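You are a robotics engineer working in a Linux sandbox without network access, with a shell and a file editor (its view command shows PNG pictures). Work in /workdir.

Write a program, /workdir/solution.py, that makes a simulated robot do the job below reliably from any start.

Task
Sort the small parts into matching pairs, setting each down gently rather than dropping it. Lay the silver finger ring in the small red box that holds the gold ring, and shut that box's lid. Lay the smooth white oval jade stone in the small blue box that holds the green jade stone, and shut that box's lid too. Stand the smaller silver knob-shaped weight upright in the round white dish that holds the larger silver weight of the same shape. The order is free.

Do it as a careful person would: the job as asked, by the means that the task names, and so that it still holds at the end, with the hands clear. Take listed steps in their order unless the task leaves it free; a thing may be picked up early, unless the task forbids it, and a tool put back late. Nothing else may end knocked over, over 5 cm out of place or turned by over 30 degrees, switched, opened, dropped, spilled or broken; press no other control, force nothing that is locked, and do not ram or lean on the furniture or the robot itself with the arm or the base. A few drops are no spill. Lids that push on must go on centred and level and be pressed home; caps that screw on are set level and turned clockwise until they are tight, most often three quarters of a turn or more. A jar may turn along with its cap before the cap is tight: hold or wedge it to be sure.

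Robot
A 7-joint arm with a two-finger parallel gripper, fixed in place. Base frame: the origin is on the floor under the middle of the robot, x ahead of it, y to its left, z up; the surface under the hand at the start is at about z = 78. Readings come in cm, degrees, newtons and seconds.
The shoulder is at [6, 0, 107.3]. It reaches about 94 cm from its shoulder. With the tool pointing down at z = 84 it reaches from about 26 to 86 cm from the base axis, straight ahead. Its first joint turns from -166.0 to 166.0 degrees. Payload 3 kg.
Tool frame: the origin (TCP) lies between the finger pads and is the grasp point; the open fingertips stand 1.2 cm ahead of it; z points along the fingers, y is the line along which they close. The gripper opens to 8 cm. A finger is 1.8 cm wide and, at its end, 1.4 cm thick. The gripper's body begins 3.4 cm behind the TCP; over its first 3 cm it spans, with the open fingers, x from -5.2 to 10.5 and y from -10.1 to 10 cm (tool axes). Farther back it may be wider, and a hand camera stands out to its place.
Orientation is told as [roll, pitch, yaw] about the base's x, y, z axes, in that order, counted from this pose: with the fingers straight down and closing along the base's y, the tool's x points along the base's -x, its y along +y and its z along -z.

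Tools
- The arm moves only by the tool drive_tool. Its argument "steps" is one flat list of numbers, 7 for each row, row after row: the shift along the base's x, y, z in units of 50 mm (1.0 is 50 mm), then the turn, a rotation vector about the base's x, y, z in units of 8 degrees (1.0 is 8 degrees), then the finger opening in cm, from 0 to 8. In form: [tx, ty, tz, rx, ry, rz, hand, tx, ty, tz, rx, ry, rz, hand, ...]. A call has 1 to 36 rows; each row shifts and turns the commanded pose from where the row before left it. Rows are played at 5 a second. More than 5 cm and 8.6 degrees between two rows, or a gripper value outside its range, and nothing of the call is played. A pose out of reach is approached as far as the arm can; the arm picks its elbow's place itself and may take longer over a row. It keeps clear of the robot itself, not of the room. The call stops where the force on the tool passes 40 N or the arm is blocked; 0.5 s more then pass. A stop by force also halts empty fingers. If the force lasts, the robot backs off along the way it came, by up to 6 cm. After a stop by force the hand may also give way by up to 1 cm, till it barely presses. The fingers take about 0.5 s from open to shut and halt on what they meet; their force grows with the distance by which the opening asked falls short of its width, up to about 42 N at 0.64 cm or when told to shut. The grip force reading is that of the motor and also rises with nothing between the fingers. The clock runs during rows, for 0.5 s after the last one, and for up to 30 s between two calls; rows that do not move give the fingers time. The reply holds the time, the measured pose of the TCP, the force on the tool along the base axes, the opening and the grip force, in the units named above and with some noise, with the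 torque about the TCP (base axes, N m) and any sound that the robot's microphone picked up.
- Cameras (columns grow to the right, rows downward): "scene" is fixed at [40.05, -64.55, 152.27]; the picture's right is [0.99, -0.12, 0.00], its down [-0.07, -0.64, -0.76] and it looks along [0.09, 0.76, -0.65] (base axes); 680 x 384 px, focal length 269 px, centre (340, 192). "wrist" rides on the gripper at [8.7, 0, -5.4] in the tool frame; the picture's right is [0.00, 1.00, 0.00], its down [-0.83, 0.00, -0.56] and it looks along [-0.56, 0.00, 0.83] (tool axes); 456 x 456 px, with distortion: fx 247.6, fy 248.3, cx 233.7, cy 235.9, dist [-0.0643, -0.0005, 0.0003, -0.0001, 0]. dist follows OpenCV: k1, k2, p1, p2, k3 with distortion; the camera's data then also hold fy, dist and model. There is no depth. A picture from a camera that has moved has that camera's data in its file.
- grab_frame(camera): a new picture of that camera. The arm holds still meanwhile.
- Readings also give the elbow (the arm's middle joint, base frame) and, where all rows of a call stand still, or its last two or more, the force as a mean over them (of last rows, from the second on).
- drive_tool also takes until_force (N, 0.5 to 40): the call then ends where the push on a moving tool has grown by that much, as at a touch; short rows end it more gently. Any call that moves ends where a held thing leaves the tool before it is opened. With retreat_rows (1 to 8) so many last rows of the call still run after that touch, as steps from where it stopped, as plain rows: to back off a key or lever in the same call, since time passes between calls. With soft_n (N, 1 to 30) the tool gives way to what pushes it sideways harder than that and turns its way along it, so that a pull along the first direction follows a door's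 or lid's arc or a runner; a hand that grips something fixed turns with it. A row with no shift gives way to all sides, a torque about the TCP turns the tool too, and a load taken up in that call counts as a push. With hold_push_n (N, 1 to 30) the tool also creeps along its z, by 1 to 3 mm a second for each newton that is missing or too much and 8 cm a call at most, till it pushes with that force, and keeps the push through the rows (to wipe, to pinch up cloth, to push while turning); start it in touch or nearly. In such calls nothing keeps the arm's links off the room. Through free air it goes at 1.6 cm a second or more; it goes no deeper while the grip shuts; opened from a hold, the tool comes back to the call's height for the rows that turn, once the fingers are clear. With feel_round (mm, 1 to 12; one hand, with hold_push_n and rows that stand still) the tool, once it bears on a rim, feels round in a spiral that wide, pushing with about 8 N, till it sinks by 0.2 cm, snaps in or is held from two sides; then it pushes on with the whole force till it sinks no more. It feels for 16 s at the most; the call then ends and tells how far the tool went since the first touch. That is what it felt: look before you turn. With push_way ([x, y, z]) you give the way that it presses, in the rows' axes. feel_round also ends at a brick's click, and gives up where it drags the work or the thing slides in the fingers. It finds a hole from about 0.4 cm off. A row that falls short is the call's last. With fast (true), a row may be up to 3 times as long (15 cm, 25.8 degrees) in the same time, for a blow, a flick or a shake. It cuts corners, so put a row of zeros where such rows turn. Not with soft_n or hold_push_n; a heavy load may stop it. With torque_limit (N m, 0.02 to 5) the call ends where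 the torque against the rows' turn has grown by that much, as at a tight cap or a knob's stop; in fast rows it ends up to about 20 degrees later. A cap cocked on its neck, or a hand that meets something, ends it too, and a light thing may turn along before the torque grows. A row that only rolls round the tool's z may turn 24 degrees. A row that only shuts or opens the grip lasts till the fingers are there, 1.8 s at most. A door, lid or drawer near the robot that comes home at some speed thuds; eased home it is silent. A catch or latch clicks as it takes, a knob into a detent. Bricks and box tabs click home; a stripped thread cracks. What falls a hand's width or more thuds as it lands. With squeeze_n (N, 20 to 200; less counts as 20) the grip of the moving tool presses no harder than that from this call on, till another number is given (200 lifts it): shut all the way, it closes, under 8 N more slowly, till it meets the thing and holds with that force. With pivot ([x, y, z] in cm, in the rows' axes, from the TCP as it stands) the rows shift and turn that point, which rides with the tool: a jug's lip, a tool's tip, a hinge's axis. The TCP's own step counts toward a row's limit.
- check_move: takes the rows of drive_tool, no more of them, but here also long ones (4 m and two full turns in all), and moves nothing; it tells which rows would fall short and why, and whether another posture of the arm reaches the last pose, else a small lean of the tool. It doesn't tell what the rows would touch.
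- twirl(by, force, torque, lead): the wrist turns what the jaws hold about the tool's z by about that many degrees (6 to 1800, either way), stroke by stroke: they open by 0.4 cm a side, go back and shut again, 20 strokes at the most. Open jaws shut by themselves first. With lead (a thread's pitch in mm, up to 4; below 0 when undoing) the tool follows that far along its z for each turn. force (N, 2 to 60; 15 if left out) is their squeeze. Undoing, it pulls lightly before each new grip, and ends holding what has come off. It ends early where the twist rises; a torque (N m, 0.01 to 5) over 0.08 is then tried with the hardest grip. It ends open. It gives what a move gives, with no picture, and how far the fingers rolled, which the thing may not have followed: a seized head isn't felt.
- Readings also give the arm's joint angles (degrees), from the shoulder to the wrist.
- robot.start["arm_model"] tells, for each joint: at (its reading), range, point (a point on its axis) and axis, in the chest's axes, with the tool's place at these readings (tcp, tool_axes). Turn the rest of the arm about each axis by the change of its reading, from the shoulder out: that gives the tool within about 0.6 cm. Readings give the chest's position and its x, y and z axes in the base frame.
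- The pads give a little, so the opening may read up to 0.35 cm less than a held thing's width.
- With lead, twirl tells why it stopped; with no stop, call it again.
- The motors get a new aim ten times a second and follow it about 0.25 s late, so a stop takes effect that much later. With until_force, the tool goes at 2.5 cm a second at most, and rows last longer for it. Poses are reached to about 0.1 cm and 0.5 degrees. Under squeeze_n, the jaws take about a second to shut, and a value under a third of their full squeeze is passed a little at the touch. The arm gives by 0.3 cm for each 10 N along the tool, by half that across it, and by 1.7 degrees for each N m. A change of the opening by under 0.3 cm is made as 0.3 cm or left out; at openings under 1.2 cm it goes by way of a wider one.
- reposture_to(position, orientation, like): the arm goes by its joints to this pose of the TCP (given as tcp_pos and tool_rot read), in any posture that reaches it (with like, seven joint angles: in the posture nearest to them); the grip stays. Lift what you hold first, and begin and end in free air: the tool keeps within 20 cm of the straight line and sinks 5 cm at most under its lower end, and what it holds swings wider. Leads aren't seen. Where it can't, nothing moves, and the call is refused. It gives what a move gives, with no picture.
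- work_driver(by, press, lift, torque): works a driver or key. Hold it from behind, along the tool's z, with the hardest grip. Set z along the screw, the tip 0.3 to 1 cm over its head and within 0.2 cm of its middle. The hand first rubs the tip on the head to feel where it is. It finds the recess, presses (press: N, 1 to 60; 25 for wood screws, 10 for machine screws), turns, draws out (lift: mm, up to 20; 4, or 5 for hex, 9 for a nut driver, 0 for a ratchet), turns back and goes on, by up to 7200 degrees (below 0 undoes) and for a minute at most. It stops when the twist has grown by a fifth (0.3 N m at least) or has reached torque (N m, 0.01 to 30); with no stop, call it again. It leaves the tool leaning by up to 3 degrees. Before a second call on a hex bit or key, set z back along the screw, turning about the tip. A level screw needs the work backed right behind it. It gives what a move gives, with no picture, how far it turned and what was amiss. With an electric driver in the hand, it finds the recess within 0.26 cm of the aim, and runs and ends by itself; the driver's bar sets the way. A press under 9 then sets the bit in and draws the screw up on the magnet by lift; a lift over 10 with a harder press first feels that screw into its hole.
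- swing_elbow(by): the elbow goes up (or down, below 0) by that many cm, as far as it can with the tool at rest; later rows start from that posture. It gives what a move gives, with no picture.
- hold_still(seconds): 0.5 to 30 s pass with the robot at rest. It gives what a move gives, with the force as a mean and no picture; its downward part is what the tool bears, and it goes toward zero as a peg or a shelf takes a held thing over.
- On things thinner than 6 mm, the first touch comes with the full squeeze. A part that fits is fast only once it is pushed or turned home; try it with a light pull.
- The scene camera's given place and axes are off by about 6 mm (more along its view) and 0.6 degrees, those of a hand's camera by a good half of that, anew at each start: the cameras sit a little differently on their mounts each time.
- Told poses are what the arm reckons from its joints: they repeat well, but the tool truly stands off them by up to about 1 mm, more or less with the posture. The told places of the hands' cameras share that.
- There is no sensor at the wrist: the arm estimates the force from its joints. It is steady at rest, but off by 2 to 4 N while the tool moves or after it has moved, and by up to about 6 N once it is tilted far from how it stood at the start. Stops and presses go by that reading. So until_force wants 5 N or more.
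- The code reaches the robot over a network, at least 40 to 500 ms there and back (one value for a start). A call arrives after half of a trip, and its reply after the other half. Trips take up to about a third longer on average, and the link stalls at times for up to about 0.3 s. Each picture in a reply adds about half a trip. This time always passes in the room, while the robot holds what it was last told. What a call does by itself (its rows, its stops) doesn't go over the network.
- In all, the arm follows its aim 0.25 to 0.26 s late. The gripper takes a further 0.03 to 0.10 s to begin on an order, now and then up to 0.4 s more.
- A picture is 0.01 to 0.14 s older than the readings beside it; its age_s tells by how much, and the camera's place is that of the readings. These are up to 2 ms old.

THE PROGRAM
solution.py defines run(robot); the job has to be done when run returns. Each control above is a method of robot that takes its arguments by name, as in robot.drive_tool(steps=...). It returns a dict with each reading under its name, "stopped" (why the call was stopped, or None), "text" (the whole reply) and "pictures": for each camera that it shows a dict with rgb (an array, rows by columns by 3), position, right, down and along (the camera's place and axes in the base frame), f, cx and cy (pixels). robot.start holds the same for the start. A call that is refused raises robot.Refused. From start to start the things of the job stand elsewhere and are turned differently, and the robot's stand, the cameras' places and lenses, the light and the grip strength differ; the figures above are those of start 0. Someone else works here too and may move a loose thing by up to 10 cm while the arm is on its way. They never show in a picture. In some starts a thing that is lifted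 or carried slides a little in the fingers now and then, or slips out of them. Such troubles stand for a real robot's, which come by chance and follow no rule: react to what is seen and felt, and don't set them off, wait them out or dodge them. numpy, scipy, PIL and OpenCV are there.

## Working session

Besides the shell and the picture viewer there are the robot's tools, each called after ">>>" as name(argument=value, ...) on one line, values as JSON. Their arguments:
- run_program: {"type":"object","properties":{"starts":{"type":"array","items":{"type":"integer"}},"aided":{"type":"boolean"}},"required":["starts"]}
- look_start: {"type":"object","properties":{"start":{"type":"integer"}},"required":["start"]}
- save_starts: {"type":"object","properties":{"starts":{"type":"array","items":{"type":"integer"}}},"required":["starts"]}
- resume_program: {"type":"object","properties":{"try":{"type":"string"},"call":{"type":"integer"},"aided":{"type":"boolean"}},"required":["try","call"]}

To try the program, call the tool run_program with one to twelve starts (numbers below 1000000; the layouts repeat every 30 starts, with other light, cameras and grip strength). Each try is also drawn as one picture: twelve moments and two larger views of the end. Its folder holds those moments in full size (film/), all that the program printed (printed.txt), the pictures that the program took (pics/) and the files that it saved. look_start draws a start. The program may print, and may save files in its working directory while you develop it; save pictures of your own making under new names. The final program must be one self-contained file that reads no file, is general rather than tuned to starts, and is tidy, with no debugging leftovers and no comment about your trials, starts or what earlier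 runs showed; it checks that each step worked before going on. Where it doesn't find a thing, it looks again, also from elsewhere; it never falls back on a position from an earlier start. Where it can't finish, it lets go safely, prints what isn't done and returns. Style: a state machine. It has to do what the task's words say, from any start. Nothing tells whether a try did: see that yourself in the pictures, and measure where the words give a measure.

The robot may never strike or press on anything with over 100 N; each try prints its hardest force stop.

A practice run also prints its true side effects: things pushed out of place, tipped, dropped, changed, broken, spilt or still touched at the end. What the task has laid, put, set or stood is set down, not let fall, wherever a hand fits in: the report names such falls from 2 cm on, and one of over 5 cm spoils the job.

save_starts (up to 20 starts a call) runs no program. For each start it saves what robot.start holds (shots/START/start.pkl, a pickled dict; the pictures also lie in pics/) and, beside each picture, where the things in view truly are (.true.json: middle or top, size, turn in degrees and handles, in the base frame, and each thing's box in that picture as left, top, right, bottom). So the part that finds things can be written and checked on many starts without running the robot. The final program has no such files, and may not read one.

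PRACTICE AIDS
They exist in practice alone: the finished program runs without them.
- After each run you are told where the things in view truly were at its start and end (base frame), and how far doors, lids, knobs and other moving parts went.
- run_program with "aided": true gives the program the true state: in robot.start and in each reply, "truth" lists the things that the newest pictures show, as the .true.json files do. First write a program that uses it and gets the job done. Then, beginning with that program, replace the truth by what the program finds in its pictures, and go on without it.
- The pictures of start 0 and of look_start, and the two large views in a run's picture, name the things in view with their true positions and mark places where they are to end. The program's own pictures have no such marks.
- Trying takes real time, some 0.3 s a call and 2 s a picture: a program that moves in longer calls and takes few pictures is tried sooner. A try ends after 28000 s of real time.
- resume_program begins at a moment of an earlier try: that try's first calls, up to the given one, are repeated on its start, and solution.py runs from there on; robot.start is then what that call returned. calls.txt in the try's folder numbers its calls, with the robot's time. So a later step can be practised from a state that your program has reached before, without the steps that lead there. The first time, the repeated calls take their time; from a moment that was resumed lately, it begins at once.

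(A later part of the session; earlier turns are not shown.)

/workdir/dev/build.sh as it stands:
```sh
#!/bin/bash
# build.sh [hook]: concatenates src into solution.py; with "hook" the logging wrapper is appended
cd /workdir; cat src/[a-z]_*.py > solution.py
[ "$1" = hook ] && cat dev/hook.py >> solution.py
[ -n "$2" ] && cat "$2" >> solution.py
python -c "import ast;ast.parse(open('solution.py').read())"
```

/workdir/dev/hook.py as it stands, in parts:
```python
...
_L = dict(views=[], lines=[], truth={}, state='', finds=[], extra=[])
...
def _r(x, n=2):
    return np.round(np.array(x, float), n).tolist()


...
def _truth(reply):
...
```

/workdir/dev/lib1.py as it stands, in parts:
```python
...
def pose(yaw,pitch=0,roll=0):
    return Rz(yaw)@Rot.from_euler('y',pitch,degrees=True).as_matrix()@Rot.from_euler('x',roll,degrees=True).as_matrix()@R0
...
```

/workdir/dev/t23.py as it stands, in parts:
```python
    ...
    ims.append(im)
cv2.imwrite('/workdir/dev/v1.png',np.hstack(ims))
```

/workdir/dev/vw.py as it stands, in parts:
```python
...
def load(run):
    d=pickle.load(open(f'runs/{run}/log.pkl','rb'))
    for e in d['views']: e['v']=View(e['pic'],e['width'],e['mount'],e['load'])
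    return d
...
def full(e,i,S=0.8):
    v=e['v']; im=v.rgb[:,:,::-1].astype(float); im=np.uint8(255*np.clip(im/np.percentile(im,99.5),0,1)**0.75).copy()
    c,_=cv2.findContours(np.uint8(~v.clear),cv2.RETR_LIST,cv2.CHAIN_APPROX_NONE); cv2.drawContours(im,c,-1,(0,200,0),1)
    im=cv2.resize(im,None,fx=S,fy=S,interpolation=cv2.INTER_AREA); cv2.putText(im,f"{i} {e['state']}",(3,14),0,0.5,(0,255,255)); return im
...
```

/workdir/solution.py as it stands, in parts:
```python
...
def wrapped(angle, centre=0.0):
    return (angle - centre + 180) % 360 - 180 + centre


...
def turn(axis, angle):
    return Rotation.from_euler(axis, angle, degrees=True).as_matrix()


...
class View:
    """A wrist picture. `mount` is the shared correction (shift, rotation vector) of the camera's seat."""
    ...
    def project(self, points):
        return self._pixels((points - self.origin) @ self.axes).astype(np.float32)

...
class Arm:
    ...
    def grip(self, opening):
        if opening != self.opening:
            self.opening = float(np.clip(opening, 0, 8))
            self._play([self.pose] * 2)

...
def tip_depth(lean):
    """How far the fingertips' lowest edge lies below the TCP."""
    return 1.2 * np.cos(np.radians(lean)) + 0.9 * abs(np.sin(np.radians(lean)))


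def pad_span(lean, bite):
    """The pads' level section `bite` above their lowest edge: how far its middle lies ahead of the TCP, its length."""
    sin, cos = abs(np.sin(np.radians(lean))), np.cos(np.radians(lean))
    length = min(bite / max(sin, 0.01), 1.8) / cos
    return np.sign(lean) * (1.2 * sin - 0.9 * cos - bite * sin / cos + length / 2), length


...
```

```bash
cd /workdir && ls runs | tail -12 && ls runs/038_start2196 && cat runs/038_start2196/printed.txt | head -40 && tail -8 runs/038_start2196/calls.txt | cut -c1-260; ls runs/038_start2196/pics | tail -5; uptime; free -m
```

```text
037_start367
037_start994
038_start2010
038_start2041
038_start2072
038_start2103
038_start2134
038_start2165
038_start2196
038_start2227
038_start2258
038_start2289
calls.txt
film
film.png
pics
printed.txt
solution.py
53 127.6 s drive_tool
54 129.4 s drive_tool
55 129.5 s grab_frame
56 130.5 s drive_tool
57 133.4 s drive_tool
58 136.2 s drive_tool
59 137.3 s swing_elbow
60 137.3 s grab_frame
062_wrist.png
066_wrist.json
066_wrist.png
072_wrist.json
072_wrist.png
 05:40:33 up 10:11,  0 users,  load average: 0.02, 0.01, 0.00
               total        used        free      shared  buff/cache   available
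Mem:            3984         281        3792          13          70        3703
Swap:              0           0           0
```

View /workdir/runs/038_start2196/film.png

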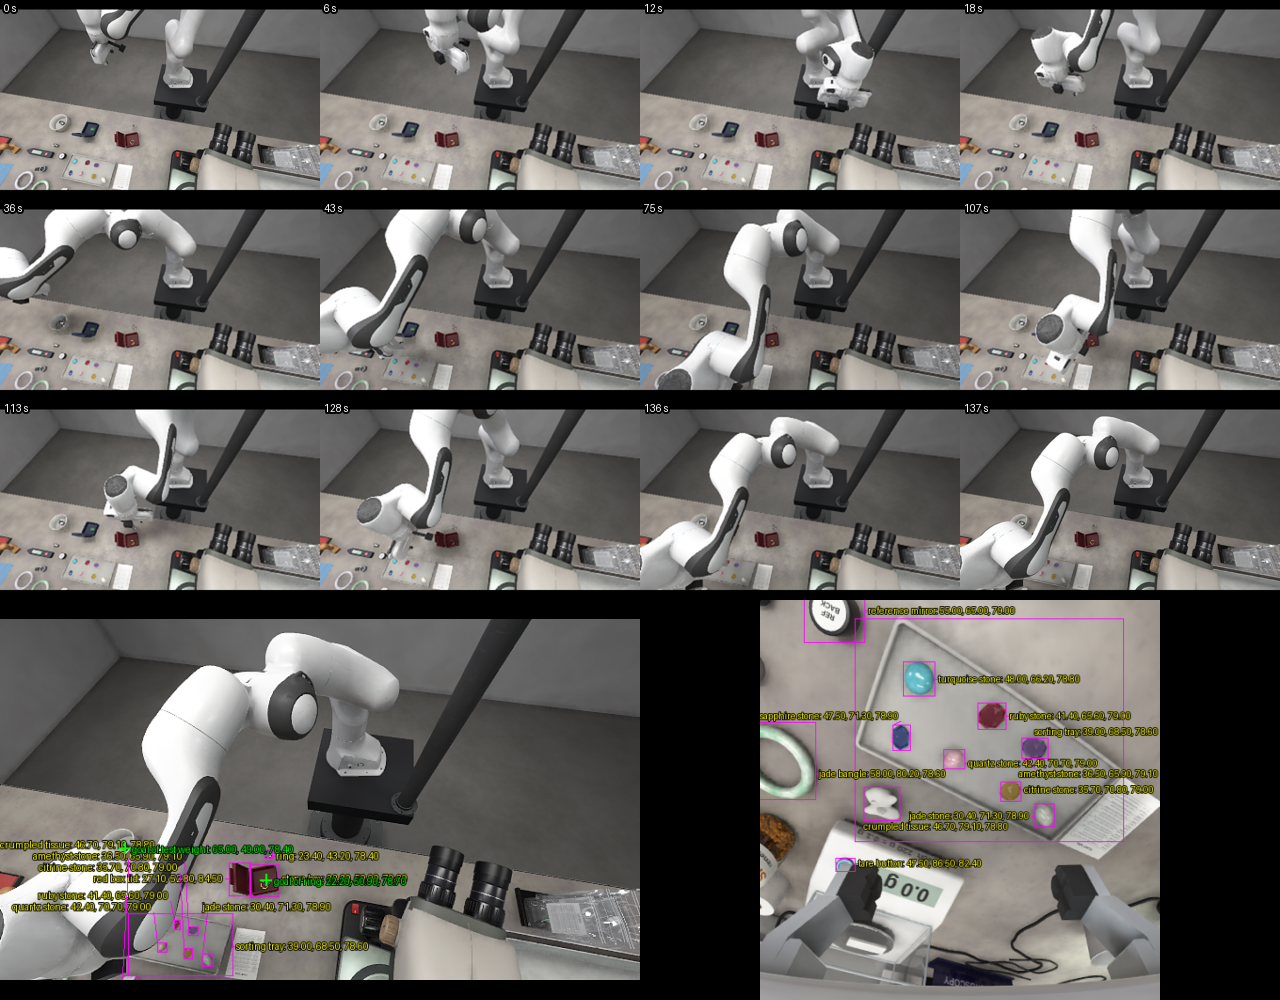

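```bash
cd /workdir && for d in runs/038_*; do echo "$d: $(ls $d | tr '\n' ' ')"; ls -l --time-style=full-iso $d/pics 2>/dev/null | awk 'NR==2{a=$7} END{print "   pics", a, $7, NR}'; stat -c '   %y %n' $d/calls.txt $d/printed.txt 2>/dev/null; done; cat runs/038_start2196/calls.txt | tr '\n' ';' | cut -c1-2500; ls -la runs/038_start2196/pics | tail -12; dmesg 2>/dev/null | tail -5
```

```text
runs/038_start2010: calls.txt film film.png pics printed.txt solution.py 
   pics 00:00:00.000000000 00:00:00.000000000 101
   1970-01-01 00:00:00.000000000 +0000 runs/038_start2010/calls.txt
   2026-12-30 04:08:47.446350787 +0000 runs/038_start2010/printed.txt
runs/038_start2041: calls.txt film film.png pics printed.txt solution.py 
   pics 00:00:00.000000000 00:00:00.000000000 95
   1970-01-01 00:00:00.000000000 +0000 runs/038_start2041/calls.txt
   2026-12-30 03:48:53.806313881 +0000 runs/038_start2041/printed.txt
runs/038_start2072: calls.txt film film.png pics printed.txt solution.py 
   pics 00:00:00.000000000 00:00:00.000000000 91
   1970-01-01 00:00:00.000000000 +0000 runs/038_start2072/calls.txt
   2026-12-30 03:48:37.602313380 +0000 runs/038_start2072/printed.txt
runs/038_start2103: pics printed.txt solution.py 
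   pics 00:00:00.000000000 00:00:00.000000000 49
   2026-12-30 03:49:11.303021464 +0000 runs/038_start2103/printed.txt
runs/038_start2134: calls.txt film film.png pics printed.txt solution.py 
   pics 00:00:00.000000000 00:00:00.000000000 121
   1970-01-01 00:00:00.000000000 +0000 runs/038_start2134/calls.txt
   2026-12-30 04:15:02.954362397 +0000 runs/038_start2134/printed.txt
runs/038_start2165: calls.txt film film.png pics printed.txt solution.py 
   pics 00:00:00.000000000 00:00:00.000000000 111
   1970-01-01 00:00:00.000000000 +0000 runs/038_start2165/calls.txt
   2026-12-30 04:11:42.138356188 +0000 runs/038_start2165/printed.txt
runs/038_start2196: calls.txt film film.png pics printed.txt solution.py 
   pics 00:00:00.000000000 00:00:00.000000000 51
   1970-01-01 00:00:00.000000000 +0000 runs/038_start2196/calls.txt
   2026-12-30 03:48:37.514771029 +0000 runs/038_start2196/printed.txt
runs/038_start2227: calls.txt film film.png pics printed.txt solution.py 
   pics 00:00:00.000000000 00:00:00.000000000 93
   1970-01-01 00:00:00.000000000 +0000 runs/038_start2227/calls.txt
   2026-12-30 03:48:52.258313833 +0000 runs/038_start2227/printed.txt
runs/038_start2258: calls.txt film film.png pics printed.txt solution.py 
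   pics 00:00:00.000000000 00:00:00.000000000 91
   1970-01-01 00:00:00.000000000 +0000 runs/038_start2258/calls.txt
   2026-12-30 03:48:37.604715944 +0000 runs/038_start2258/printed.txt
runs/038_start2289: calls.txt film film.png pics printed.txt solution.py 
   pics 00:00:00.000000000 00:00:00.000000000 91
   1970-01-01 00:00:00.000000000 +0000 runs/038_start2289/calls.txt
   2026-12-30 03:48:37.296040382 +0000 runs/038_start2289/printed.txt
1 1.0 s drive_tool;2 2.8 s reposture_to;3 2.8 s grab_frame;4 4.6 s reposture_to;5 4.7 s grab_frame;6 6.5 s reposture_to;7 6.5 s grab_frame;8 8.3 s reposture_to;9 10.9 s drive_tool;10 12.4 s reposture_to;11 12.5 s grab_frame;12 14.4 s reposture_to;13 14.5 s grab_frame;14 15.7 s reposture_to;15 15.8 s grab_frame;16 17.1 s reposture_to;17 17.1 s grab_frame;18 18.4 s reposture_to;19 18.5 s grab_frame;20 20.0 s reposture_to;21 20.0 s grab_frame;22 21.5 s reposture_to;23 21.6 s grab_frame;24 23.1 s reposture_to;25 23.2 s grab_frame;26 35.7 s drive_tool;27 35.8 s grab_frame;28 38.1 s drive_tool;29 38.1 s grab_frame;30 40.5 s drive_tool;31 40.5 s grab_frame;32 42.8 s drive_tool;33 42.9 s grab_frame;34 45.2 s drive_tool;35 45.2 s grab_frame;36 47.8 s drive_tool;37 47.8 s grab_frame;38 68.0 s drive_tool;39 68.1 s grab_frame;40 69.2 s drive_tool;41 72.1 s drive_tool;42 74.9 s drive_tool;43 75.9 s swing_elbow;44 76.0 s grab_frame;45 106.8 s drive_tool;46 108.4 s drive_tool;47 109.3 s swing_elbow;48 109.4 s grab_frame;49 112.4 s drive_tool;50 113.2 s swing_elbow;51 115.9 s drive_tool;52 116.0 s grab_frame;53 127.6 s drive_tool;54 129.4 s drive_tool;55 129.5 s grab_frame;56 130.5 s drive_tool;57 133.4 s drive_tool;58 136.2 s drive_tool;59 137.3 s swing_elbow;60 137.3 s grab_frame;
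-rw-r--r-- 1 agent agent    275 Jan  1  1970 046_wrist.json
-rw-r--r-- 1 agent agent 322083 Jan  1  1970 046_wrist.png
-rw-r--r-- 1 agent agent    279 Jan  1  1970 052_wrist.json
-rw-r--r-- 1 agent agent 313973 Jan  1  1970 052_wrist.png
-rw-r--r-- 1 agent agent    276 Jan  1  1970 057_wrist.json
-rw-r--r-- 1 agent agent 311421 Jan  1  1970 057_wrist.png
-rw-r--r-- 1 agent agent    274 Jan  1  1970 062_wrist.json
-rw-r--r-- 1 agent agent 317799 Jan  1  1970 062_wrist.png
-rw-r--r-- 1 agent agent    274 Jan  1  1970 066_wrist.json
-rw-r--r-- 1 agent agent 324666 Jan  1  1970 066_wrist.png
-rw-r--r-- 1 agent agent    278 Jan  1  1970 072_wrist.json
-rw-r--r-- 1 agent agent 332952 Jan  1  1970 072_wrist.png
```

```bash
cd /workdir && cat dev/hook.py; echo ------; ls dev | tr '\n' ' '; echo; cat runs/038_start2196/pics/072_wrist.json | head -c 900
```

```text
# ---- development hook: logging only
import pickle as _pickle, time as _time, traceback as _tb
_L = dict(views=[], lines=[], truth={}, state='', finds=[], extra=[])
_NAMES = {'red box': 'red', 'blue box': 'blue', 'white dish': 'dish', 'silver ring': 'ring', 'small weight': 'weight',
          'white jade': 'jade', 'green jade': 'green', 'gold ring': 'gold', 'large weight': 'big', 'tray': 'tray'}


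_KEYS = 't,tcp_pos,tool_rot,contact_force,moment,gripper_width,gripper_force,joint angles,elbow,chest position,chest axes'.split(',')


def _r(x, n=2):
    return np.round(np.array(x, float), n).tolist()


def _say(*a):
    _L['lines'].append(' '.join(str(x) for x in a))


def _truth(reply):
    T, o = reply.get('truth') or [], _L['truth']
    rings = []
    for t in T:
        n = t['name']
        if 'centre' not in t:
            continue
        c = np.array(t['centre'], float); y = t.get('yaw', 0); f = t.get('foot_top_z', [0])[0]
        if n == 'ring':
            rings.append(np.array([*(c + 0.25 * heading(y + 90))[:2], f, y]))
        if n == 'jade stone':
            o['jade' if t['size'][0] > 3.1 else 'green'] = np.array([*c[:2], f, y])
        if n == 'test weight':
            o['weight' if max(t['size']) < 3.5 else 'big'] = np.array([*c[:2], f, 0])
        if n == 'sorting tray':
            o['tray'] = np.array([*c[:2], f, y])
        if n == 'desiccant dish':
            o['dish'] = np.array([*c[:2], f, 0])
        if n == 'stone box':
            for col in ('red', 'blue'):
                if any(l['name'] == col + ' box lid' and spacing(l['pivot'], c) < 3.9 for l in T):
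                    o[col] = np.array([*c[:2], f, y])
    for p in rings:
        gold = 'red' in o and spacing(p, placed([-1.15, 0.05, 0], o['red'])) < 0.9 and p[2] < 78.6
        o['gold' if gold or ('red' not in o and p[2] > 78.3) else 'ring'] = p


def _install():
    call, look, accept, init = Arm._call, Arm.look, Scene._accept, Sorter.__init__

    def _call(self, control, **kw):
        call(self, control, **kw)
        r = self.reading
        _truth(r)
        _L['n'] = _L.get('n', 0) + 1
        _say(f"   #{_L['n']} t{r['t']:.0f}", getattr(control, '__name__', '?')[:5], len(kw.get('steps', [])) // 7, kw.get('until_force', ''), _r(r['tcp_pos']), _r(r['tool_rot'], 1),
             'F', _r(r['contact_force'], 1), 'w', r['gripper_width'], r['gripper_force'], 'q3', r['joint angles'][2], 'q7', r['joint angles'][6],
             (r['stopped'] or '')[:60], [l for l in r['text'].split('\n') if l.split(':')[0] not in _KEYS and not l.startswith(('joints allow', 'mean force', 'stopped in', 'stops so far', 'out of reach, approached as far as the arm can: row 1'))] or '')

    def _look(self):
        r = self.robot.grab_frame(camera='wrist')
        _truth(r)
        _L['n'] = _L.get('n', 0) + 1
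        p = r['pictures']['wrist']
        _L['views'].append(dict(state=_L['state'], pic=p, width=self.width, load=self.load, truth=dict(_L['truth']), raw=r.get('truth'), pose=self.pose.copy(), mount=self.mount))
        _say(f"   #{_L['n']} look", len(_L['views']) - 1)
        for t in r.get('truth') or []:
            if 'centre' in t and t['name'] in ('ring', 'test weight', 'jade stone'):
                c = (np.array(t['centre']) - self.pose[:3]) @ self.axes
                if self.load is not None and np.linalg.norm(c) < 3:
                    _say('  inhand', _r(c - (self.load.max(0) + self.load.min(0)) / 2), 'tilt', t.get('tilt'))
                elif t['name'] == 'test weight' and t.get('tilt', 0) > 10:
                    _say('  lying', t['centre'], t.get('yaw'), t.get('tilt'))
        return View(p, self.width, self.mount, self.load)

    def _accept(self, thing, finds):
        ok = accept(self, thing, finds)
        tp = _L['truth'].get(_NAMES[thing.name])
        top = sorted(finds, key=lambda f: -f[0])
        others = [f for f in top[1:] if spacing(f[1], top[0][1]) > 1.5 or f[2].tilt != top[0][2].tilt]
        err = ''
        if top and tp is not None:
            e = top[0][1] - tp
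            e[3] = (e[3] + top[0][2].period / 2) % top[0][2].period - top[0][2].period / 2 if top[0][2].period else 0
            err = _r(e)
        _say('  find', thing.name, 'OK' if ok else 'NO', *([round(float(top[0][0] * top[0][2].least), 2), 'tilt', top[0][2].tilt, _r(top[0][1])] if top else []),
             'next', round(float(others[0][0] * others[0][2].least), 2) if others else '-', 'err', err)
        return ok

    def _init(self, robot):
        _truth(robot.start)
        init(self, robot)
        _L['sorter'] = self

    Arm._call, Arm.look, Scene._accept, Sorter.__init__ = _call, _look, _accept, _init

    def wrap(name):
        f = getattr(Sorter, name)

        @functools.wraps(f)
        def g(self):
            _L['state'] = name
            _say('==', name, self.job.part.name if self.job else '', 'cpu', round(_time.process_time() - _L['t0']))
            try:
                return f(self)
            except Setback as e:
                _say('!! SETBACK', name, e)
                raise
            except Exception:
                _say('!! SETBACK EXCEPTION', _tb.format_exc())
                raise
        setattr(Sorter, name, g)

    for name in [n for n in 'survey choose seek pick square_up place verify shut recover park finish review'.split() if hasattr(Sorter, n)]:
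        wrap(name)

    still = Scene.still_there

    def _still(self, thing, view):
        ok = still(self, thing, view)
        score, pose = fit(thing.shape, [view], thing.pose, 1.0, 0)
        _say('  still', thing.name, ok, round(float(score), 2), _r(pose - thing.pose)[:2])
        return ok
    Scene.still_there = _still
    approach = Sorter.approach

    def _approach(self, thing, make_plan):
        def logged():
            plan = make_plan()
            _say('  plan', round(float(plan.cost), 2), None if plan.pose is None else _r(plan.pose), plan.opening)
            return plan
        return approach(self, thing, logged)
    Sorter.approach = _approach


def run(robot):
    _L['t0'] = _time.process_time()
    _install()
    try:
        Sorter(robot).run()
    except Exception:
        _say(_tb.format_exc())
        print(_tb.format_exc()[-600:])
    s = _L.pop('sorter')
    open('log.txt', 'w').write('\n'.join(_L['lines']))
    _pickle.dump(dict(views=_L['views'], edge=s.scene.edge, bare=s.scene.bare, fixtures=s.scene.fixtures.astype(np.float32)), open('log.pkl', 'wb'))
------
build.sh cam.py collect.py drop30.py ed.py ev.sh ev2.sh hook.py jdata.pkl lg.sh lib0.py lib1.py mkj.py mkw.py mod.py mont.py mount009_1.npy mount009_14.npy mount009_17.npy mount1.npy p_a.txt p_b.txt plan30.py prof.py sc0.png sc1.png sc2.png sc3.png sc4.png sh.sh sheet.py showlog.py st.py sum.py t1.py t10.py t11.py t12.py t13.py t14.py t15.py t16.py t17.py t18.py t19.py t2.py t20.py t21.py t22.py t23.py t24.py t25.py t26.py t27.py t28.py t29.py t3.py t30.py t31.py t32.py t33.py t34.py t35.py t36.py t37.py t4.py t40.py t41.py t42.py t43.py t44.py t45.py t46.py t47.py t48.py t49.py t5.py t50.py t51.py t52.py t53.py t6.py t7.py t8.py t9.py tab.py tab2.py tab3.py v1.png v2.png vw.py wd.py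 wdata.pkl x1.py x2.py x3.py x4.py x5.py 
{"position": [45.54, 62.75, 98.38], "right": [-0.8655, -0.5008, -0.0042], "down": [-0.4162, 0.7147, 0.5622], "along": [-0.2786, 0.4883, -0.827], "f": 247.6, "cx": 233.7, "cy": 235.9, "fy": 248.3, "dist": [-0.0643, -0.0005, 0.0003, -0.0001, 0], "model": "radial", "age_s": 0.025}
```

```bash
cd /workdir && ls runs/038_start2134/pics/*wrist.png | wc -l; ls runs/038_start2134/pics/*wrist.png | xargs -n1 basename | tr '\n' ' '; sed -n 150,267p runs/038_start2134/calls.txt | awk '{printf "%s:%s:%s ", $1,$2,substr($4,1,2)}'; python - <<'E'
import json,glob
for f in sorted(glob.glob('runs/038_start2134/pics/*_wrist.json'))[-24:]:
    p=json.load(open(f)); print(f[-14:-11],p['position'],p['along'])
E
```

```text
59
000_wrist.png 005_wrist.png 007_wrist.png 010_wrist.png 015_wrist.png 017_wrist.png 019_wrist.png 022_wrist.png 024_wrist.png 027_wrist.png 029_wrist.png 031_wrist.png 035_wrist.png 037_wrist.png 040_wrist.png 042_wrist.png 045_wrist.png 047_wrist.png 052_wrist.png 059_wrist.png 063_wrist.png 067_wrist.png 071_wrist.png 074_wrist.png 079_wrist.png 084_wrist.png 095_wrist.png 100_wrist.png 106_wrist.png 111_wrist.png 119_wrist.png 122_wrist.png 133_wrist.png 138_wrist.png 143_wrist.png 160_wrist.png 166_wrist.png 169_wrist.png 174_wrist.png 188_wrist.png 191_wrist.png 199_wrist.png 201_wrist.png 205_wrist.png 217_wrist.png 222_wrist.png 228_wrist.png 234_wrist.png 240_wrist.png 247_wrist.png 254_wrist.png 260_wrist.png 267_wrist.png 274_wrist.png 279_wrist.png 287_wrist.png 292_wrist.png 298_wrist.png 303_wrist.png 150:447.7:dr 151:450.7:dr 152:453.2:dr 153:456.2:dr 154:459.1:dr 155:461.7:dr 156:464.2:dr 157:465.1:gr 158:467.5:dr 159:471.6:dr 160:473.2:gr 161:478.9:dr 162:480.6:dr 163:482.2:dr 164:484.5:dr 165:486.7:dr 166:488.6:dr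 167:489.1:gr 168:492.1:dr 169:492.6:gr 170:494.8:dr 171:498.4:dr 172:499.7:dr 173:500.2:gr 174:503.9:dr 175:512.1:dr 176:514.5:dr 177:517.8:dr 178:521.6:dr 179:523.4:dr 180:525.5:dr 181:527.5:dr 182:529.1:dr 183:531.1:dr 184:531.7:gr 185:536.8:dr 186:539.9:dr 187:543.0:dr 188:543.7:gr 189:545.6:dr 190:547.3:dr 191:550.2:dr 192:553.4:dr 193:555.1:dr 194:555.8:gr 195:561.3:dr 196:564.3:dr 197:567.3:dr 198:568.9:dr 199:569.5:gr 200:571.4:dr 201:573.0:dr 202:575.9:dr 203:578.9:dr 204:580.6:dr 205:581.2:gr 206:586.0:dr 207:587.6:dr 208:589.4:dr 209:592.5:dr 210:595.4:dr 211:597.0:dr 212:597.6:gr 213:599.5:dr 214:601.2:dr 215:604.2:dr 216:607.4:dr 217:609.2:dr 218:609.8:gr 219:614.8:dr 220:617.0:dr 221:619.9:dr 222:622.9:dr 223:624.6:dr 224:625.3:gr 225:627.2:dr 226:628.8:dr 227:631.7:dr 228:634.7:dr 229:636.5:dr 230:637.1:gr 231:641.7:dr 232:643.4:dr 233:645.2:dr 234:648.1:dr 235:651.1:dr 236:652.6:dr 237:653.2:gr 238:655.4:dr 239:658.4:dr 240:661.3:dr 241:663.0:dr 242:663.9:gr 243:668.4:dr 244:670.2:dr 245:672.4:dr 246:675.4:dr 247:678.3:dr 248:679.8:dr 249:680.5:gr 250:682.9:dr 251:685.9:dr 252:688.9:dr 253:690.6:dr 254:691.2:gr 255:697.1:dr 256:700.2:dr 257:703.1:dr 258:704.7:dr 259:705.4:gr 260:707.7:dr 261:710.7:dr 262:713.6:dr 263:715.4:dr 264:716.0:gr 265:720.1:dr 266:721.7:dr 160 [27.41, 83.27, 98.48] [-0.3999, -0.396, -0.8266]
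166 [31.31, 70.8, 96.03] [-0.3806, 0.6568, -0.651]
169 [60.33, 62.72, 98.36] [-0.5651, -0.001, -0.8251]
174 [60.61, 63.88, 88.98] [-0.6307, -0.0642, -0.7733]
188 [3.43, 41.18, 97.63] [0.2992, 0.5575, -0.7744]
191 [3.53, 41.06, 90.47] [0.2911, 0.5618, -0.7744]
199 [7.02, 48.04, 98.49] [0.276, 0.4866, -0.8289]
201 [6.72, 52.13, 98.49] [0.3732, 0.4153, -0.8296]
205 [6.74, 52.21, 98.28] [0.38, 0.4167, -0.8258]
217 [6.35, 48.59, 98.4] [0.3998, 0.4003, -0.8246]
222 [26.18, 84.32, 98.39] [-0.2843, -0.4855, -0.8268]
228 [30.63, 71.38, 96.01] [-0.3786, 0.6569, -0.652]
234 [26.16, 84.42, 98.43] [-0.282, -0.4872, -0.8266]
240 [30.67, 71.32, 96.01] [-0.3773, 0.6579, -0.6518]
247 [26.19, 84.38, 98.42] [-0.2807, -0.4861, -0.8276]
254 [30.7, 71.38, 95.95] [-0.3791, 0.659, -0.6496]
260 [26.19, 84.41, 98.45] [-0.2815, -0.4845, -0.8283]
267 [30.68, 71.39, 95.93] [-0.3804, 0.658, -0.65]
274 [26.16, 84.36, 98.5] [-0.2769, -0.4869, -0.8285]
279 [30.69, 71.44, 95.97] [-0.3823, 0.6554, -0.6515]
287 [26.23, 84.3, 98.43] [-0.2814, -0.4869, -0.8269]
292 [30.68, 71.39, 96.0] [-0.3823, 0.6526, -0.6541]
298 [26.15, 84.44, 98.44] [-0.2842, -0.4865, -0.8262]
303 [30.65, 71.39, 95.94] [-0.3823, 0.6568, -0.65]
```

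```bash
cd /workdir && cat > dev/zoomrun.py <<'E'
"""zoomrun.py RUN x y z half n n n ... : orthographic crops round a point from a run's pictures -> dev/v1.png"""
import sys, json, glob, cv2, numpy as np
sys.path.insert(0,'.')
import solution as S
from PIL import Image
run=sys.argv[1]; c=np.array(sys.argv[2:5],float); h=float(sys.argv[5]); T=[]
for n in sys.argv[6:]:
    f=f'runs/{run}/pics/{int(n):03d}_wrist'
    p=json.load(open(f+'.json')); p['rgb']=np.array(Image.open(f+'.png').convert('RGB'))
    v=S.View(p,8,np.zeros(6)); t=np.linspace(-h,h,400)
    g=np.stack(np.meshgrid(c[0]+t,c[1]-t),-1); g=np.dstack([g,np.full((400,400),c[2])])
    im=cv2.remap(p['rgb'],v.project(g),None,cv2.INTER_CUBIC); cv2.putText(im,n,(5,20),0,.7,(255,0,0),2); cv2.drawMarker(im,(200,200),(255,0,0),0,10); T.append(im)
while len(T)%3: T.append(0*T[0])
Image.fromarray(np.vstack([np.hstack(T[i:i+3]) for i in range(0,len(T),3)])).save('dev/v1.png')
E
python - <<'E'
import json,glob
for f in sorted(glob.glob('runs/038_start2134/pics/*_wrist.json'))[18:37]:
    p=json.load(open(f)); print(f[-14:-11],p['position'],p['along'])
E
python dev/zoomrun.py 038_start2134 25.4 81.3 78.9 7 52 59 138 143 160 166
```

```text
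052 [27.55, 83.43, 98.43] [-0.4017, -0.3988, -0.8243]
059 [31.35, 70.95, 95.93] [-0.3821, 0.6557, -0.6511]
063 [50.87, 50.88, 98.45] [-0.2844, 0.4854, -0.8267]
067 [52.8, 59.53, 98.53] [-0.2785, -0.4804, -0.8317]
071 [34.61, 70.04, 98.45] [-0.2847, -0.4889, -0.8246]
074 [34.93, 60.64, 98.41] [-0.1514, 0.5441, -0.8252]
079 [43.11, 45.88, 96.08] [0.4874, 0.5768, -0.6555]
084 [43.35, 45.79, 87.54] [0.4715, 0.5893, -0.6561]
095 [47.35, 51.27, 98.38] [0.3961, 0.3998, -0.8266]
100 [56.29, 51.56, 98.38] [-0.5474, 0.1476, -0.8238]
106 [24.19, 70.59, 97.61] [0.5969, -0.2121, -0.7738]
111 [24.19, 70.64, 90.18] [0.594, -0.214, -0.7754]
119 [51.71, 57.42, 97.65] [0.6209, 0.0814, -0.7797]
122 [52.09, 56.5, 90.58] [0.611, 0.1632, -0.7747]
133 [58.34, 61.51, 98.41] [0.28, -0.485, -0.8284]
138 [30.46, 72.51, 95.99] [-0.3695, 0.6599, -0.6542]
143 [30.23, 72.37, 87.81] [-0.3706, 0.6652, -0.6483]
160 [27.41, 83.27, 98.48] [-0.3999, -0.396, -0.8266]
166 [31.31, 70.8, 96.03] [-0.3806, 0.6568, -0.651]
```

View /workdir/dev/v1.png

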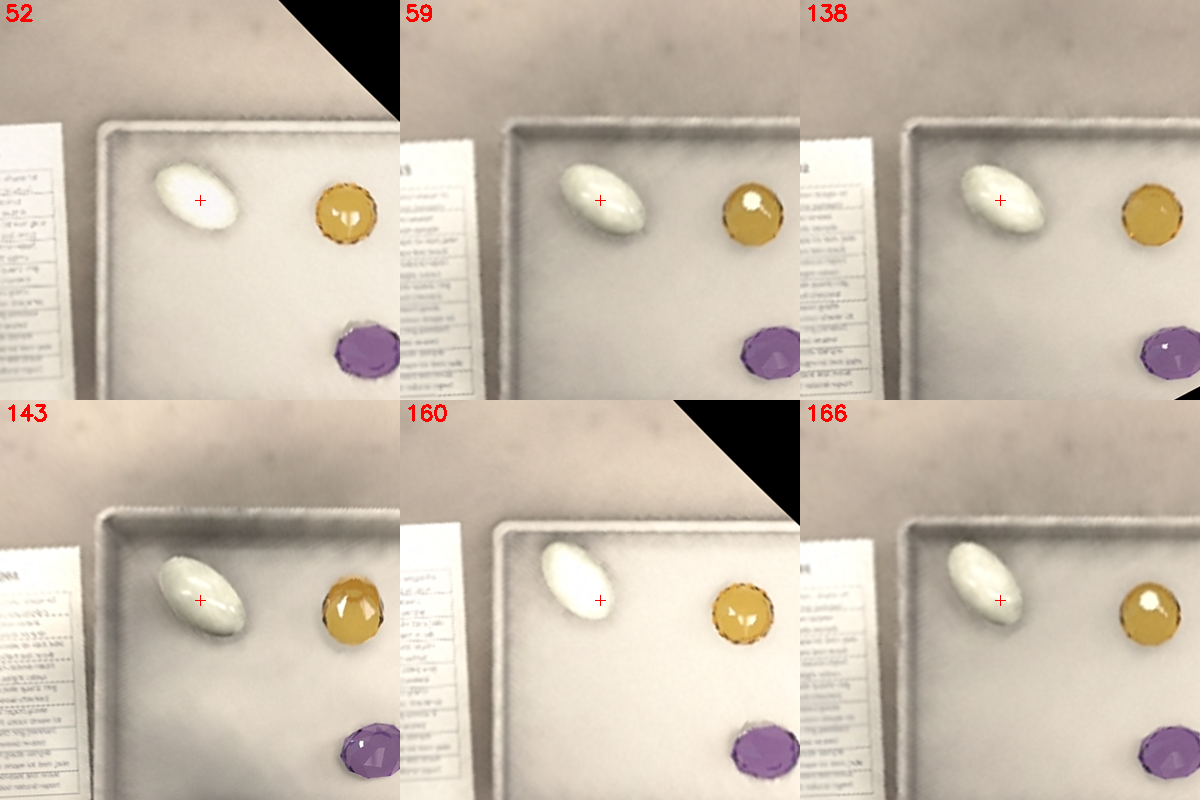

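```bash
cd /workdir && sed -n 108,140p runs/038_start2134/calls.txt | tr '\n' ';'; echo; for r in 2010 2165; do echo $r; python - $r <<'E'
import json,glob,sys
import numpy as np
for f in sorted(glob.glob(f'runs/038_start{sys.argv[1]}/pics/*_wrist.json'))[17:]:
    p=json.load(open(f)); a=np.array(p['along']); 
    print(f[-14:-11],p['position'],'yaw',round(np.degrees(np.arctan2(a[1],a[0]))),'lean',round(55.8+np.degrees(np.arcsin(a[2]))), end=' | ')
print()
E
done; grep -h "jade" runs/0[23]*/printed.txt | sort | uniq -c; grep -l "jade" runs/0[23]*/printed.txt
```

```text
108 342.0 s grab_frame;109 348.7 s drive_tool;110 351.6 s drive_tool;111 354.5 s drive_tool;112 355.1 s grab_frame;113 361.6 s drive_tool;114 364.3 s drive_tool;115 368.9 s drive_tool;116 369.5 s grab_frame;117 371.9 s drive_tool;118 375.9 s drive_tool;119 377.2 s drive_tool;120 379.7 s drive_tool;121 381.9 s drive_tool;122 383.6 s drive_tool;123 385.9 s drive_tool;124 387.5 s drive_tool;125 389.2 s drive_tool;126 391.0 s drive_tool;127 392.6 s swing_elbow;128 395.3 s drive_tool;129 398.0 s drive_tool;130 399.6 s swing_elbow;131 401.1 s drive_tool;132 401.7 s grab_frame;133 404.8 s drive_tool;134 407.5 s drive_tool;135 410.2 s drive_tool;136 411.9 s drive_tool;137 412.6 s grab_frame;138 419.8 s drive_tool;139 422.3 s drive_tool;140 422.9 s grab_frame;
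2010
055 [33.54, 70.0, 95.9] yaw 105 lean 15 | 060 [36.22, 49.05, 98.39] yaw 105 lean 0 | 065 [38.92, 57.95, 98.37] yaw -120 lean 0 | 069 [59.37, 63.9, 98.32] yaw -120 lean 0 | 074 [60.96, 49.77, 98.34] yaw 105 lean 0 | 077 [37.52, 43.63, 98.4] yaw 103 lean 0 | 082 [37.55, 43.14, 88.97] yaw 103 lean 5 | 092 [30.63, 60.9, 97.61] yaw 151 lean 5 | 096 [30.14, 60.56, 90.27] yaw 150 lean 5 | 104 [23.37, 64.47, 98.39] yaw 150 lean 0 | 106 [20.84, 65.84, 98.46] yaw 150 lean 0 | 111 [19.09, 64.28, 98.31] yaw 135 lean 0 | 123 [22.83, 63.88, 98.42] yaw 135 lean 0 | 126 [64.83, 58.82, 99.81] yaw 160 lean -10 | 131 [64.77, 58.83, 92.37] yaw 160 lean -10 | 138 [71.41, 63.56, 100.5] yaw -149 lean -15 | 141 [71.29, 63.61, 93.66] yaw -149 lean -15 | 149 [67.54, 60.8, 98.48] yaw -149 lean 0 | 159 [28.85, 84.31, 102.71] yaw 118 lean -28 | 164 [28.83, 84.54, 94.69] yaw 117 lean -28 | 177 [32.61, 71.88, 94.22] yaw 102 lean 25 | 182 [33.93, 70.65, 87.76] yaw 107 lean 15 | 198 [32.55, 82.91, 98.47] yaw -120 lean 0 | 204 [34.18, 68.73, 95.96] yaw 105 lean 15 | 206 [33.47, 68.08, 96.82] yaw 98 lean 10 | 211 [33.12, 68.2, 88.64] yaw 97 lean 10 | 220 [47.37, 48.5, 96.87] yaw 90 lean 10 | 224 [47.24, 48.44, 89.63] yaw 90 lean 10 | 232 [46.93, 56.21, 98.39] yaw 90 lean 0 | 234 [46.93, 59.08, 98.4] yaw 90 lean 0 | 239 [46.84, 59.09, 98.3] yaw 89 lean 0 | 250 [46.98, 56.19, 98.33] yaw 90 lean 0 | 
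2165
046 [13.3, 57.14, 106.53] yaw 63 lean -15 | 050 [22.84, 77.99, 98.41] yaw -31 lean 0 | 057 [32.23, 74.68, 98.47] yaw 165 lean 0 | 061 [13.51, 41.18, 98.45] yaw 165 lean 0 | 065 [4.47, 38.44, 98.44] yaw 29 lean 0 | 070 [71.07, 56.26, 98.31] yaw -165 lean 0 | 077 [68.1, 43.5, 96.0] yaw 89 lean 15 | 082 [5.5, 34.25, 97.61] yaw 56 lean 5 | 087 [7.13, 33.27, 88.21] yaw 69 lean 10 | 103 [20.78, 66.9, 96.82] yaw -114 lean 10 | 107 [20.54, 67.01, 89.61] yaw -113 lean 10 | 116 [17.82, 59.4, 98.38] yaw -121 lean 0 | 119 [18.15, 55.49, 98.37] yaw -129 lean 0 | 123 [14.06, 57.26, 98.28] yaw -99 lean 0 | 134 [17.06, 59.69, 98.37] yaw -105 lean 0 | 138 [30.56, 68.49, 97.61] yaw 123 lean 5 | 142 [30.62, 67.7, 87.79] yaw 121 lean 15 | 152 [28.5, 75.25, 98.39] yaw 165 lean 0 | 158 [18.47, 76.08, 98.37] yaw 0 lean 0 | 163 [73.95, 60.32, 99.9] yaw -140 lean -10 | 167 [73.82, 60.2, 92.44] yaw -140 lean -10 | 174 [68.51, 54.06, 99.93] yaw -180 lean -10 | 183 [57.48, 55.58, 98.43] yaw -30 lean 0 | 190 [68.33, 51.83, 92.98] yaw 165 lean -10 | 199 [62.98, 53.2, 98.34] yaw 165 lean 0 | 202 [29.24, 68.08, 97.54] yaw 116 lean 5 | 207 [29.54, 68.12, 89.46] yaw 116 lean 5 | 216 [28.4, 76.31, 98.43] yaw -180 lean 0 | 221 [18.67, 78.1, 98.39] yaw -15 lean 0 | 224 [28.82, 68.6, 98.42] yaw 115 lean 0 | 229 [28.78, 68.46, 90.1] yaw 113 lean 0 | 238 [42.42, 43.17, 97.67] yaw 90 lean 5 | 241 [41.99, 43.58, 90.42] yaw 90 lean 5 | 249 [41.85, 50.98, 98.42] yaw 90 lean 0 | 251 [41.97, 53.85, 98.42] yaw 90 lean 0 | 255 [41.99, 53.95, 98.3] yaw 90 lean 0 | 267 [42.0, 51.06, 98.38] yaw 90 lean 0 | 
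      1     j = jade('start')
      1     j = jade(); middle, length = pad_span(lean, 0.47)
      1     r = robot.grab_frame(camera='wrist'); _truth(r); return _L['truth']['jade'].copy()
      1   File "solution.py", line 1464, in jade
      1   File "solution.py", line 1465, in jade
      1 KeyError: 'jade'
      5 Not done: the white jade is not in the blue box.
      2 pick: the jaws did not close on the white jade alone
      3 pick: the white jade has slipped out
     15 pick: there is no room for the hand at the white jade
      1 place: the white jade has slipped out
      1 verify: the white jade is not in the blue box
runs/020_start30/printed.txt
runs/023_start30/printed.txt
runs/025_start60/printed.txt
runs/027_start61/printed.txt
runs/027_start62/printed.txt
runs/027_start66/printed.txt
runs/028_start101/printed.txt
runs/030_start122/printed.txt
runs/032_start247/printed.txt
runs/038_start2010/printed.txt
runs/038_start2134/printed.txt
runs/038_start2165/printed.txt
```

```bash
cd /workdir && cat dev/x1.py | head -90; echo -----; cat dev/x2.py | head -90; echo ----; cat dev/x5.py | head -40
```

```text
def run(robot):
    arm = Arm(robot); arm.opening = 2.7
    def jade(tag):
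        r = robot.grab_frame(camera='wrist'); _truth(r); j = _L['truth']['jade']; r = {**arm.reading, **r}
        d = (j[:3] - np.array(r['tcp_pos'])) @ turn('z', arm.pose[3])
        t = [t for t in r['truth'] if t['name'] == 'jade stone' and t['size'][0] > 3.1]
        print(tag, 'w', r['gripper_width'], r['gripper_force'], 'z', r['tcp_pos'][2], 'rel', _r(d), 'skew', round(wrapped(2 * (j[3] - arm.pose[3])) / 2), 'tilt', t and t[0]['tilt'], _r(r['contact_force'], 1))
        return j
    lean = -30
    for stage, opens in enumerate([(2.35, 2.05, 1.9), (0,)]):
        j = jade('start')
        middle, length = pad_span(lean, 0.47)
        yaw = arm.pose[3]
        goal = np.array([*(j[:3] - middle * heading(yaw))[:2], 78.4 + 0.08 + tip_depth(lean), yaw, lean])
        print('middle', middle, length)
        arm.move(raised(goal, goal[2] + 1.8), pace=1.0)
        arm.feel(raised(goal, goal[2] - 0.8), pace=0.15)
        jade('touch')
        arm.move(raised(goal, arm.pose[2] + 0.05))
        jade('up')
        for o in opens:
            arm.grip(o); jade(o)
        if stage == 0:
            arm.grip(2.6); arm.rise(84)
    arm.rise(86); jade('lifted')
-----


def run(robot):
    arm = Arm(robot); arm.opening = 0
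    def jade():
        r = robot.grab_frame(camera='wrist'); _truth(r); return _L['truth']['jade'].copy()
    def rel(j):
        return ((j[:3] - np.array(arm.reading['tcp_pos'])) @ turn('z', arm.pose[3]))[0], wrapped(2 * (j[3] - arm.pose[3])) / 2
    arm.rise(93)
    home = np.array([30.0, 51.0, 78.0])
    arm.cruise(tool_pose([30, 51, 93], -40, -30)); arm.move(tool_pose([30, 51, 81], -40, -30)); arm.feel(tool_pose([30, 51, 79], -40, -30)); arm.grip(2.6); arm.rise(84)
    def attempt(lean, skew, method, ahead, gap):
        j = jade(); middle, length = pad_span(lean, 0.47)
        yaw = wrapped(2 * (j[3] - skew), 2 * arm.pose[3]) / 2
        if posture([*j[:3], yaw, lean])[1][0] < -140: yaw += 180
        if posture([*j[:3], yaw, lean])[1][0] > 140: yaw -= 180
        goal = np.array([*(j[:3] - (middle + ahead) * heading(yaw))[:2], 78 + tip_depth(lean), yaw, lean])
        arm.opening = 2.9
        arm.cruise(raised(goal, 84)); arm.move(raised(goal, goal[2] + 0.8), pace=1.0)
        arm.feel(raised(goal, goal[2] - 0.8), pace=0.15); arm.move(raised(goal, arm.pose[2] + gap))
        for o in {'direct': [0], 'steps': [2.3, 2.0, 1.7, 0], 'twice': [1.8, 2.3, 0], 'thrice': [2.1, 1.8, 2.2, 1.7, 0]}[method]:
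            arm.grip(o)
        arm._play([raised(arm.pose, arm.pose[2] + 0.7)] * 2)
        w = arm.width; k = jade(); a, s = rel(k); ok = w > 1.3
        if ok:
            back = np.array([*(arm.pose[:3] + np.clip(home - k[:3], -3, 3))[:2], arm.pose[2], arm.pose[3] + skew, lean])
            arm.move(back); arm.move(raised(back, back[2] - 0.65))
        arm.grip(2.7); arm.rise(84)
        return f"{'OK' if ok else 'XX'}({a - middle:+.1f},{s:.0f})"
    for lean, skew in ((-30, 28), (-35, -28), (25, 35), (25, -30), (20, 30), (15, 35)):
        bias = -np.sign(lean) * 0.6 * max(1.8 - pad_span(lean, 0.47)[1], 0)
        try:
            print(lean, skew, round(bias, 2), *[attempt(lean, skew, 'direct', bias + ahead, gap) for gap in (0.0, 0.15) for ahead in (-0.4, -0.2, 0, 0.2, 0.4)], flush=True)
        except Setback as e:
            print('setback', e); arm.rise(84)
----


def run(robot):
    import re
    arm = Arm(robot); out = []
    arm.move(np.array([*raised(SHOULDER, arm.pose[2]) + 33 * heading(np.clip(azimuth(arm.pose), -90, 90)), *arm.pose[3:]]))
    for side in (1, -1):
      for z in (93, 112):
        for yaw in (0, 90, 180):
            line = []
            for y in (28, 32, 36, 40, 44):
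                goal = tool_pose([10, side * y, z], side * yaw)
                if y == 28:
                    try:
                        for az in span(azimuth(arm.pose), side * 83, 36)[1:]:
                            arm.reposture(tool_pose(raised(SHOULDER, 112) + 33 * heading(az), az, 0))
                        arm.move(tool_pose([10, side * 30, 112], side * yaw))
                    except Setback as e:
                        line.append(str(e)); break
                d = (goal - arm.pose)[:3] / 5
                rows = [*d, 0, 0, 0, 8] + [-0.3, 0, 0, 0, 0, 0, 8] * 26
                t = robot.check_move(steps=[float(v) for v in rows])['text']
                out.append(f'{side} {z} {yaw} {y}: {t}')
                m = re.search(r'row (\d+)', t)
                line.append((y, 10 - 1.5 * (int(m[1]) - 1), 'body' if 'body' in t else 'other') if m else (y, None))
            print(side, z, yaw, line)
    open('log.txt', 'w').write('\n'.join(out))
```

```bash
cd /workdir && cp solution.py dev/sol_038.py && cat > dev/x6.py <<'E'


def run(robot):
    arm = Arm(robot); arm.opening = round(arm.width, 1)
    print('start', {k: robot.start[k] for k in ('tcp_pos', 'tool_rot', 'contact_force', 'gripper_width')}, _r(arm.pose), 'tip', arm.pose[2] - tip_depth(arm.pose[4]))
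    def jade(tag):
        r = robot.grab_frame(camera='wrist'); _truth(r); j = _L['truth']['jade']; r = {**arm.reading, **r}
        d = (j[:3] - np.array(r['tcp_pos'])) @ turn('z', arm.pose[3])
        t = [t for t in r['truth'] if t['name'] == 'jade stone' and t['size'][0] > 3.1]
        print(tag, 'w', r['gripper_width'], r['gripper_force'], 'z', r['tcp_pos'][2], 'rel', _r(d), 'skew', round(wrapped(2 * (j[3] - arm.pose[3])) / 2), 'tilt', t and t[0]['tilt'], _r(r['contact_force'], 1), _r(_L['truth'].get('tray', 0)))
    print('pad', pad_span(arm.pose[4], 0.47))
    jade('start')
    arm.grip(0); jade('shut')
    arm.grip(2.9); jade('open')
E
dev/build.sh hook dev/x6.py
```

```text
(no output)
```

>>> resume_program(try="038_start2134", call=119, aided=true)

```text
start 2134: the program ran to its end; ended at 384 s after 5 calls; force stops 0; side effects: none; picture: runs/039_start2134/film.png
truly, at the start (base frame, cm): ring middle [49.3, 53.3, 78.4], turned -63.0 degrees; stone box middle [8.6, 50.8, 79.3], turned -27.0 degrees; red box lid middle [11.1, 55.5, 84.5], turned to 105.0 degrees (shut 0.0, open 105.0); jade stone middle [25.4, 81.3, 78.9], turned 148.0 degrees; stone box middle [42.0, 59.0, 79.3], turned 0.0 degrees; blue box lid middle [42.0, 64.3, 84.5], turned to 105.0 degrees (shut 0.0, open 105.0); test weight middle [33.2, 67.5, 79.6], turned 154.0 degrees; gel dish top [60.0, 59.0, 78.4], turned 0.0 degrees; ring middle [7.4, 51.2, 78.8], turned -27.0 degrees; focus knob middle [-14.8, 68.5, 97.7], turned to -0.8 degrees (shut -90.0, open 180.0); microscope lamp switch middle [-7.8, 64.4, 81.5], turned to -12.0 degrees (shut -12.0, open 12.0); microscope head middle [-16.1, 75.2, 112.2], slid to -0.0 (shut -0.6, open 1.2);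 gem microscope middle [-13.7, 80.5, 91.1], turned 0.0 degrees
truly, at the end (base frame, cm): stone box middle [8.6, 50.8, 79.3], turned -27.0 degrees; red box lid middle [11.1, 55.5, 84.5], turned to 105.0 degrees (shut 0.0, open 105.0); jade stone middle [24.9, 81.7, 78.9], turned 130.0 degrees; stone box middle [42.0, 59.0, 79.3], turned 0.0 degrees; blue box lid middle [42.0, 64.3, 84.5], turned to 105.0 degrees (shut 0.0, open 105.0); gel dish top [60.0, 59.0, 78.4], turned 0.0 degrees; citrine stone middle [30.7, 80.8, 79.0], turned -165.0 degrees; amethyst stone middle [31.5, 75.9, 79.1], turned 7.0 degrees; sorting tray middle [34.0, 78.5, 78.6], turned 0.0 degrees; test ticket middle [17.0, 78.5, 78.0], turned 3.0 degrees; reference mirror middle [50.0, 75.0, 79.0], turned 0.0 degrees; balance middle [37.0, 105.0, 81.4], turned 0.0 degrees; paper cup middle [0.7, 93.8, 81.5], turned 0.0 degrees; jade bangle middle [53.0, 90.2, 78.6], turned 0.0 degrees; balance cover middle [37.0, 107.9, 88.5], turned to -0.0 degrees (shut 0.0, open 105.0); loupe middle [58.1, 82.3, 78.8], turned 12.0 degrees
truly, parts that move: red box lid turns from 0 (shut) to 105 (open) degrees: 105 at the start, 105 to 105 on the way, 105 at the end; blue box lid turns from 0 (shut) to 105 (open) degrees: 105 at the start, 105 to 105 on the way, 105 at the end; focus knob turns from -90 (shut) to 180 (open) degrees: -0.8 at the start, -0.8 to -0.8 on the way, -0.8 at the end; microscope lamp switch turns from -12 (shut) to 12 (open) degrees: -12 at the start, -12 to -12 on the way, -12 at the end; microscope head slides from -6 (shut) to 12 (open) mm: -0 at the start, -0 to -0 on the way, -0 at the end; balance cover turns from 0 (shut) to 105 (open) degrees: -0 at the start, -0 to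 -0 on the way, -0 at the end
start {'tcp_pos': [25.5, 80.93, 80.27], 'tool_rot': [-0.2, -14.9, 119.3], 'contact_force': [0.5, -0.4, -0.8], 'gripper_width': 3.09} [25.5, 80.93, 80.27, 119.25, 14.9] tip 78.87892834142099
pad (np.float64(0.24507971196644163), np.float64(1.862629636204252))
start w 3.09 0.0 z 80.27 rel [0.37, -0.09, -1.87] skew 29 tilt 0 [0.5, -0.4, -0.8] [34.0, 78.5, 78.0, 0.0]
shut w 0.0 17.3 z 80.55 rel [0.96, 0.23, -2.15] skew 11 tilt 0 [1.6, 0.3, 5.8] [34.0, 78.5, 78.0, 0.0]
open w 2.91 0.0 z 80.55 rel [0.98, 0.23, -2.15] skew 11 tilt 0 [1.0, -0.4, 1.1] [34.0, 78.5, 78.0, 0.0]
```

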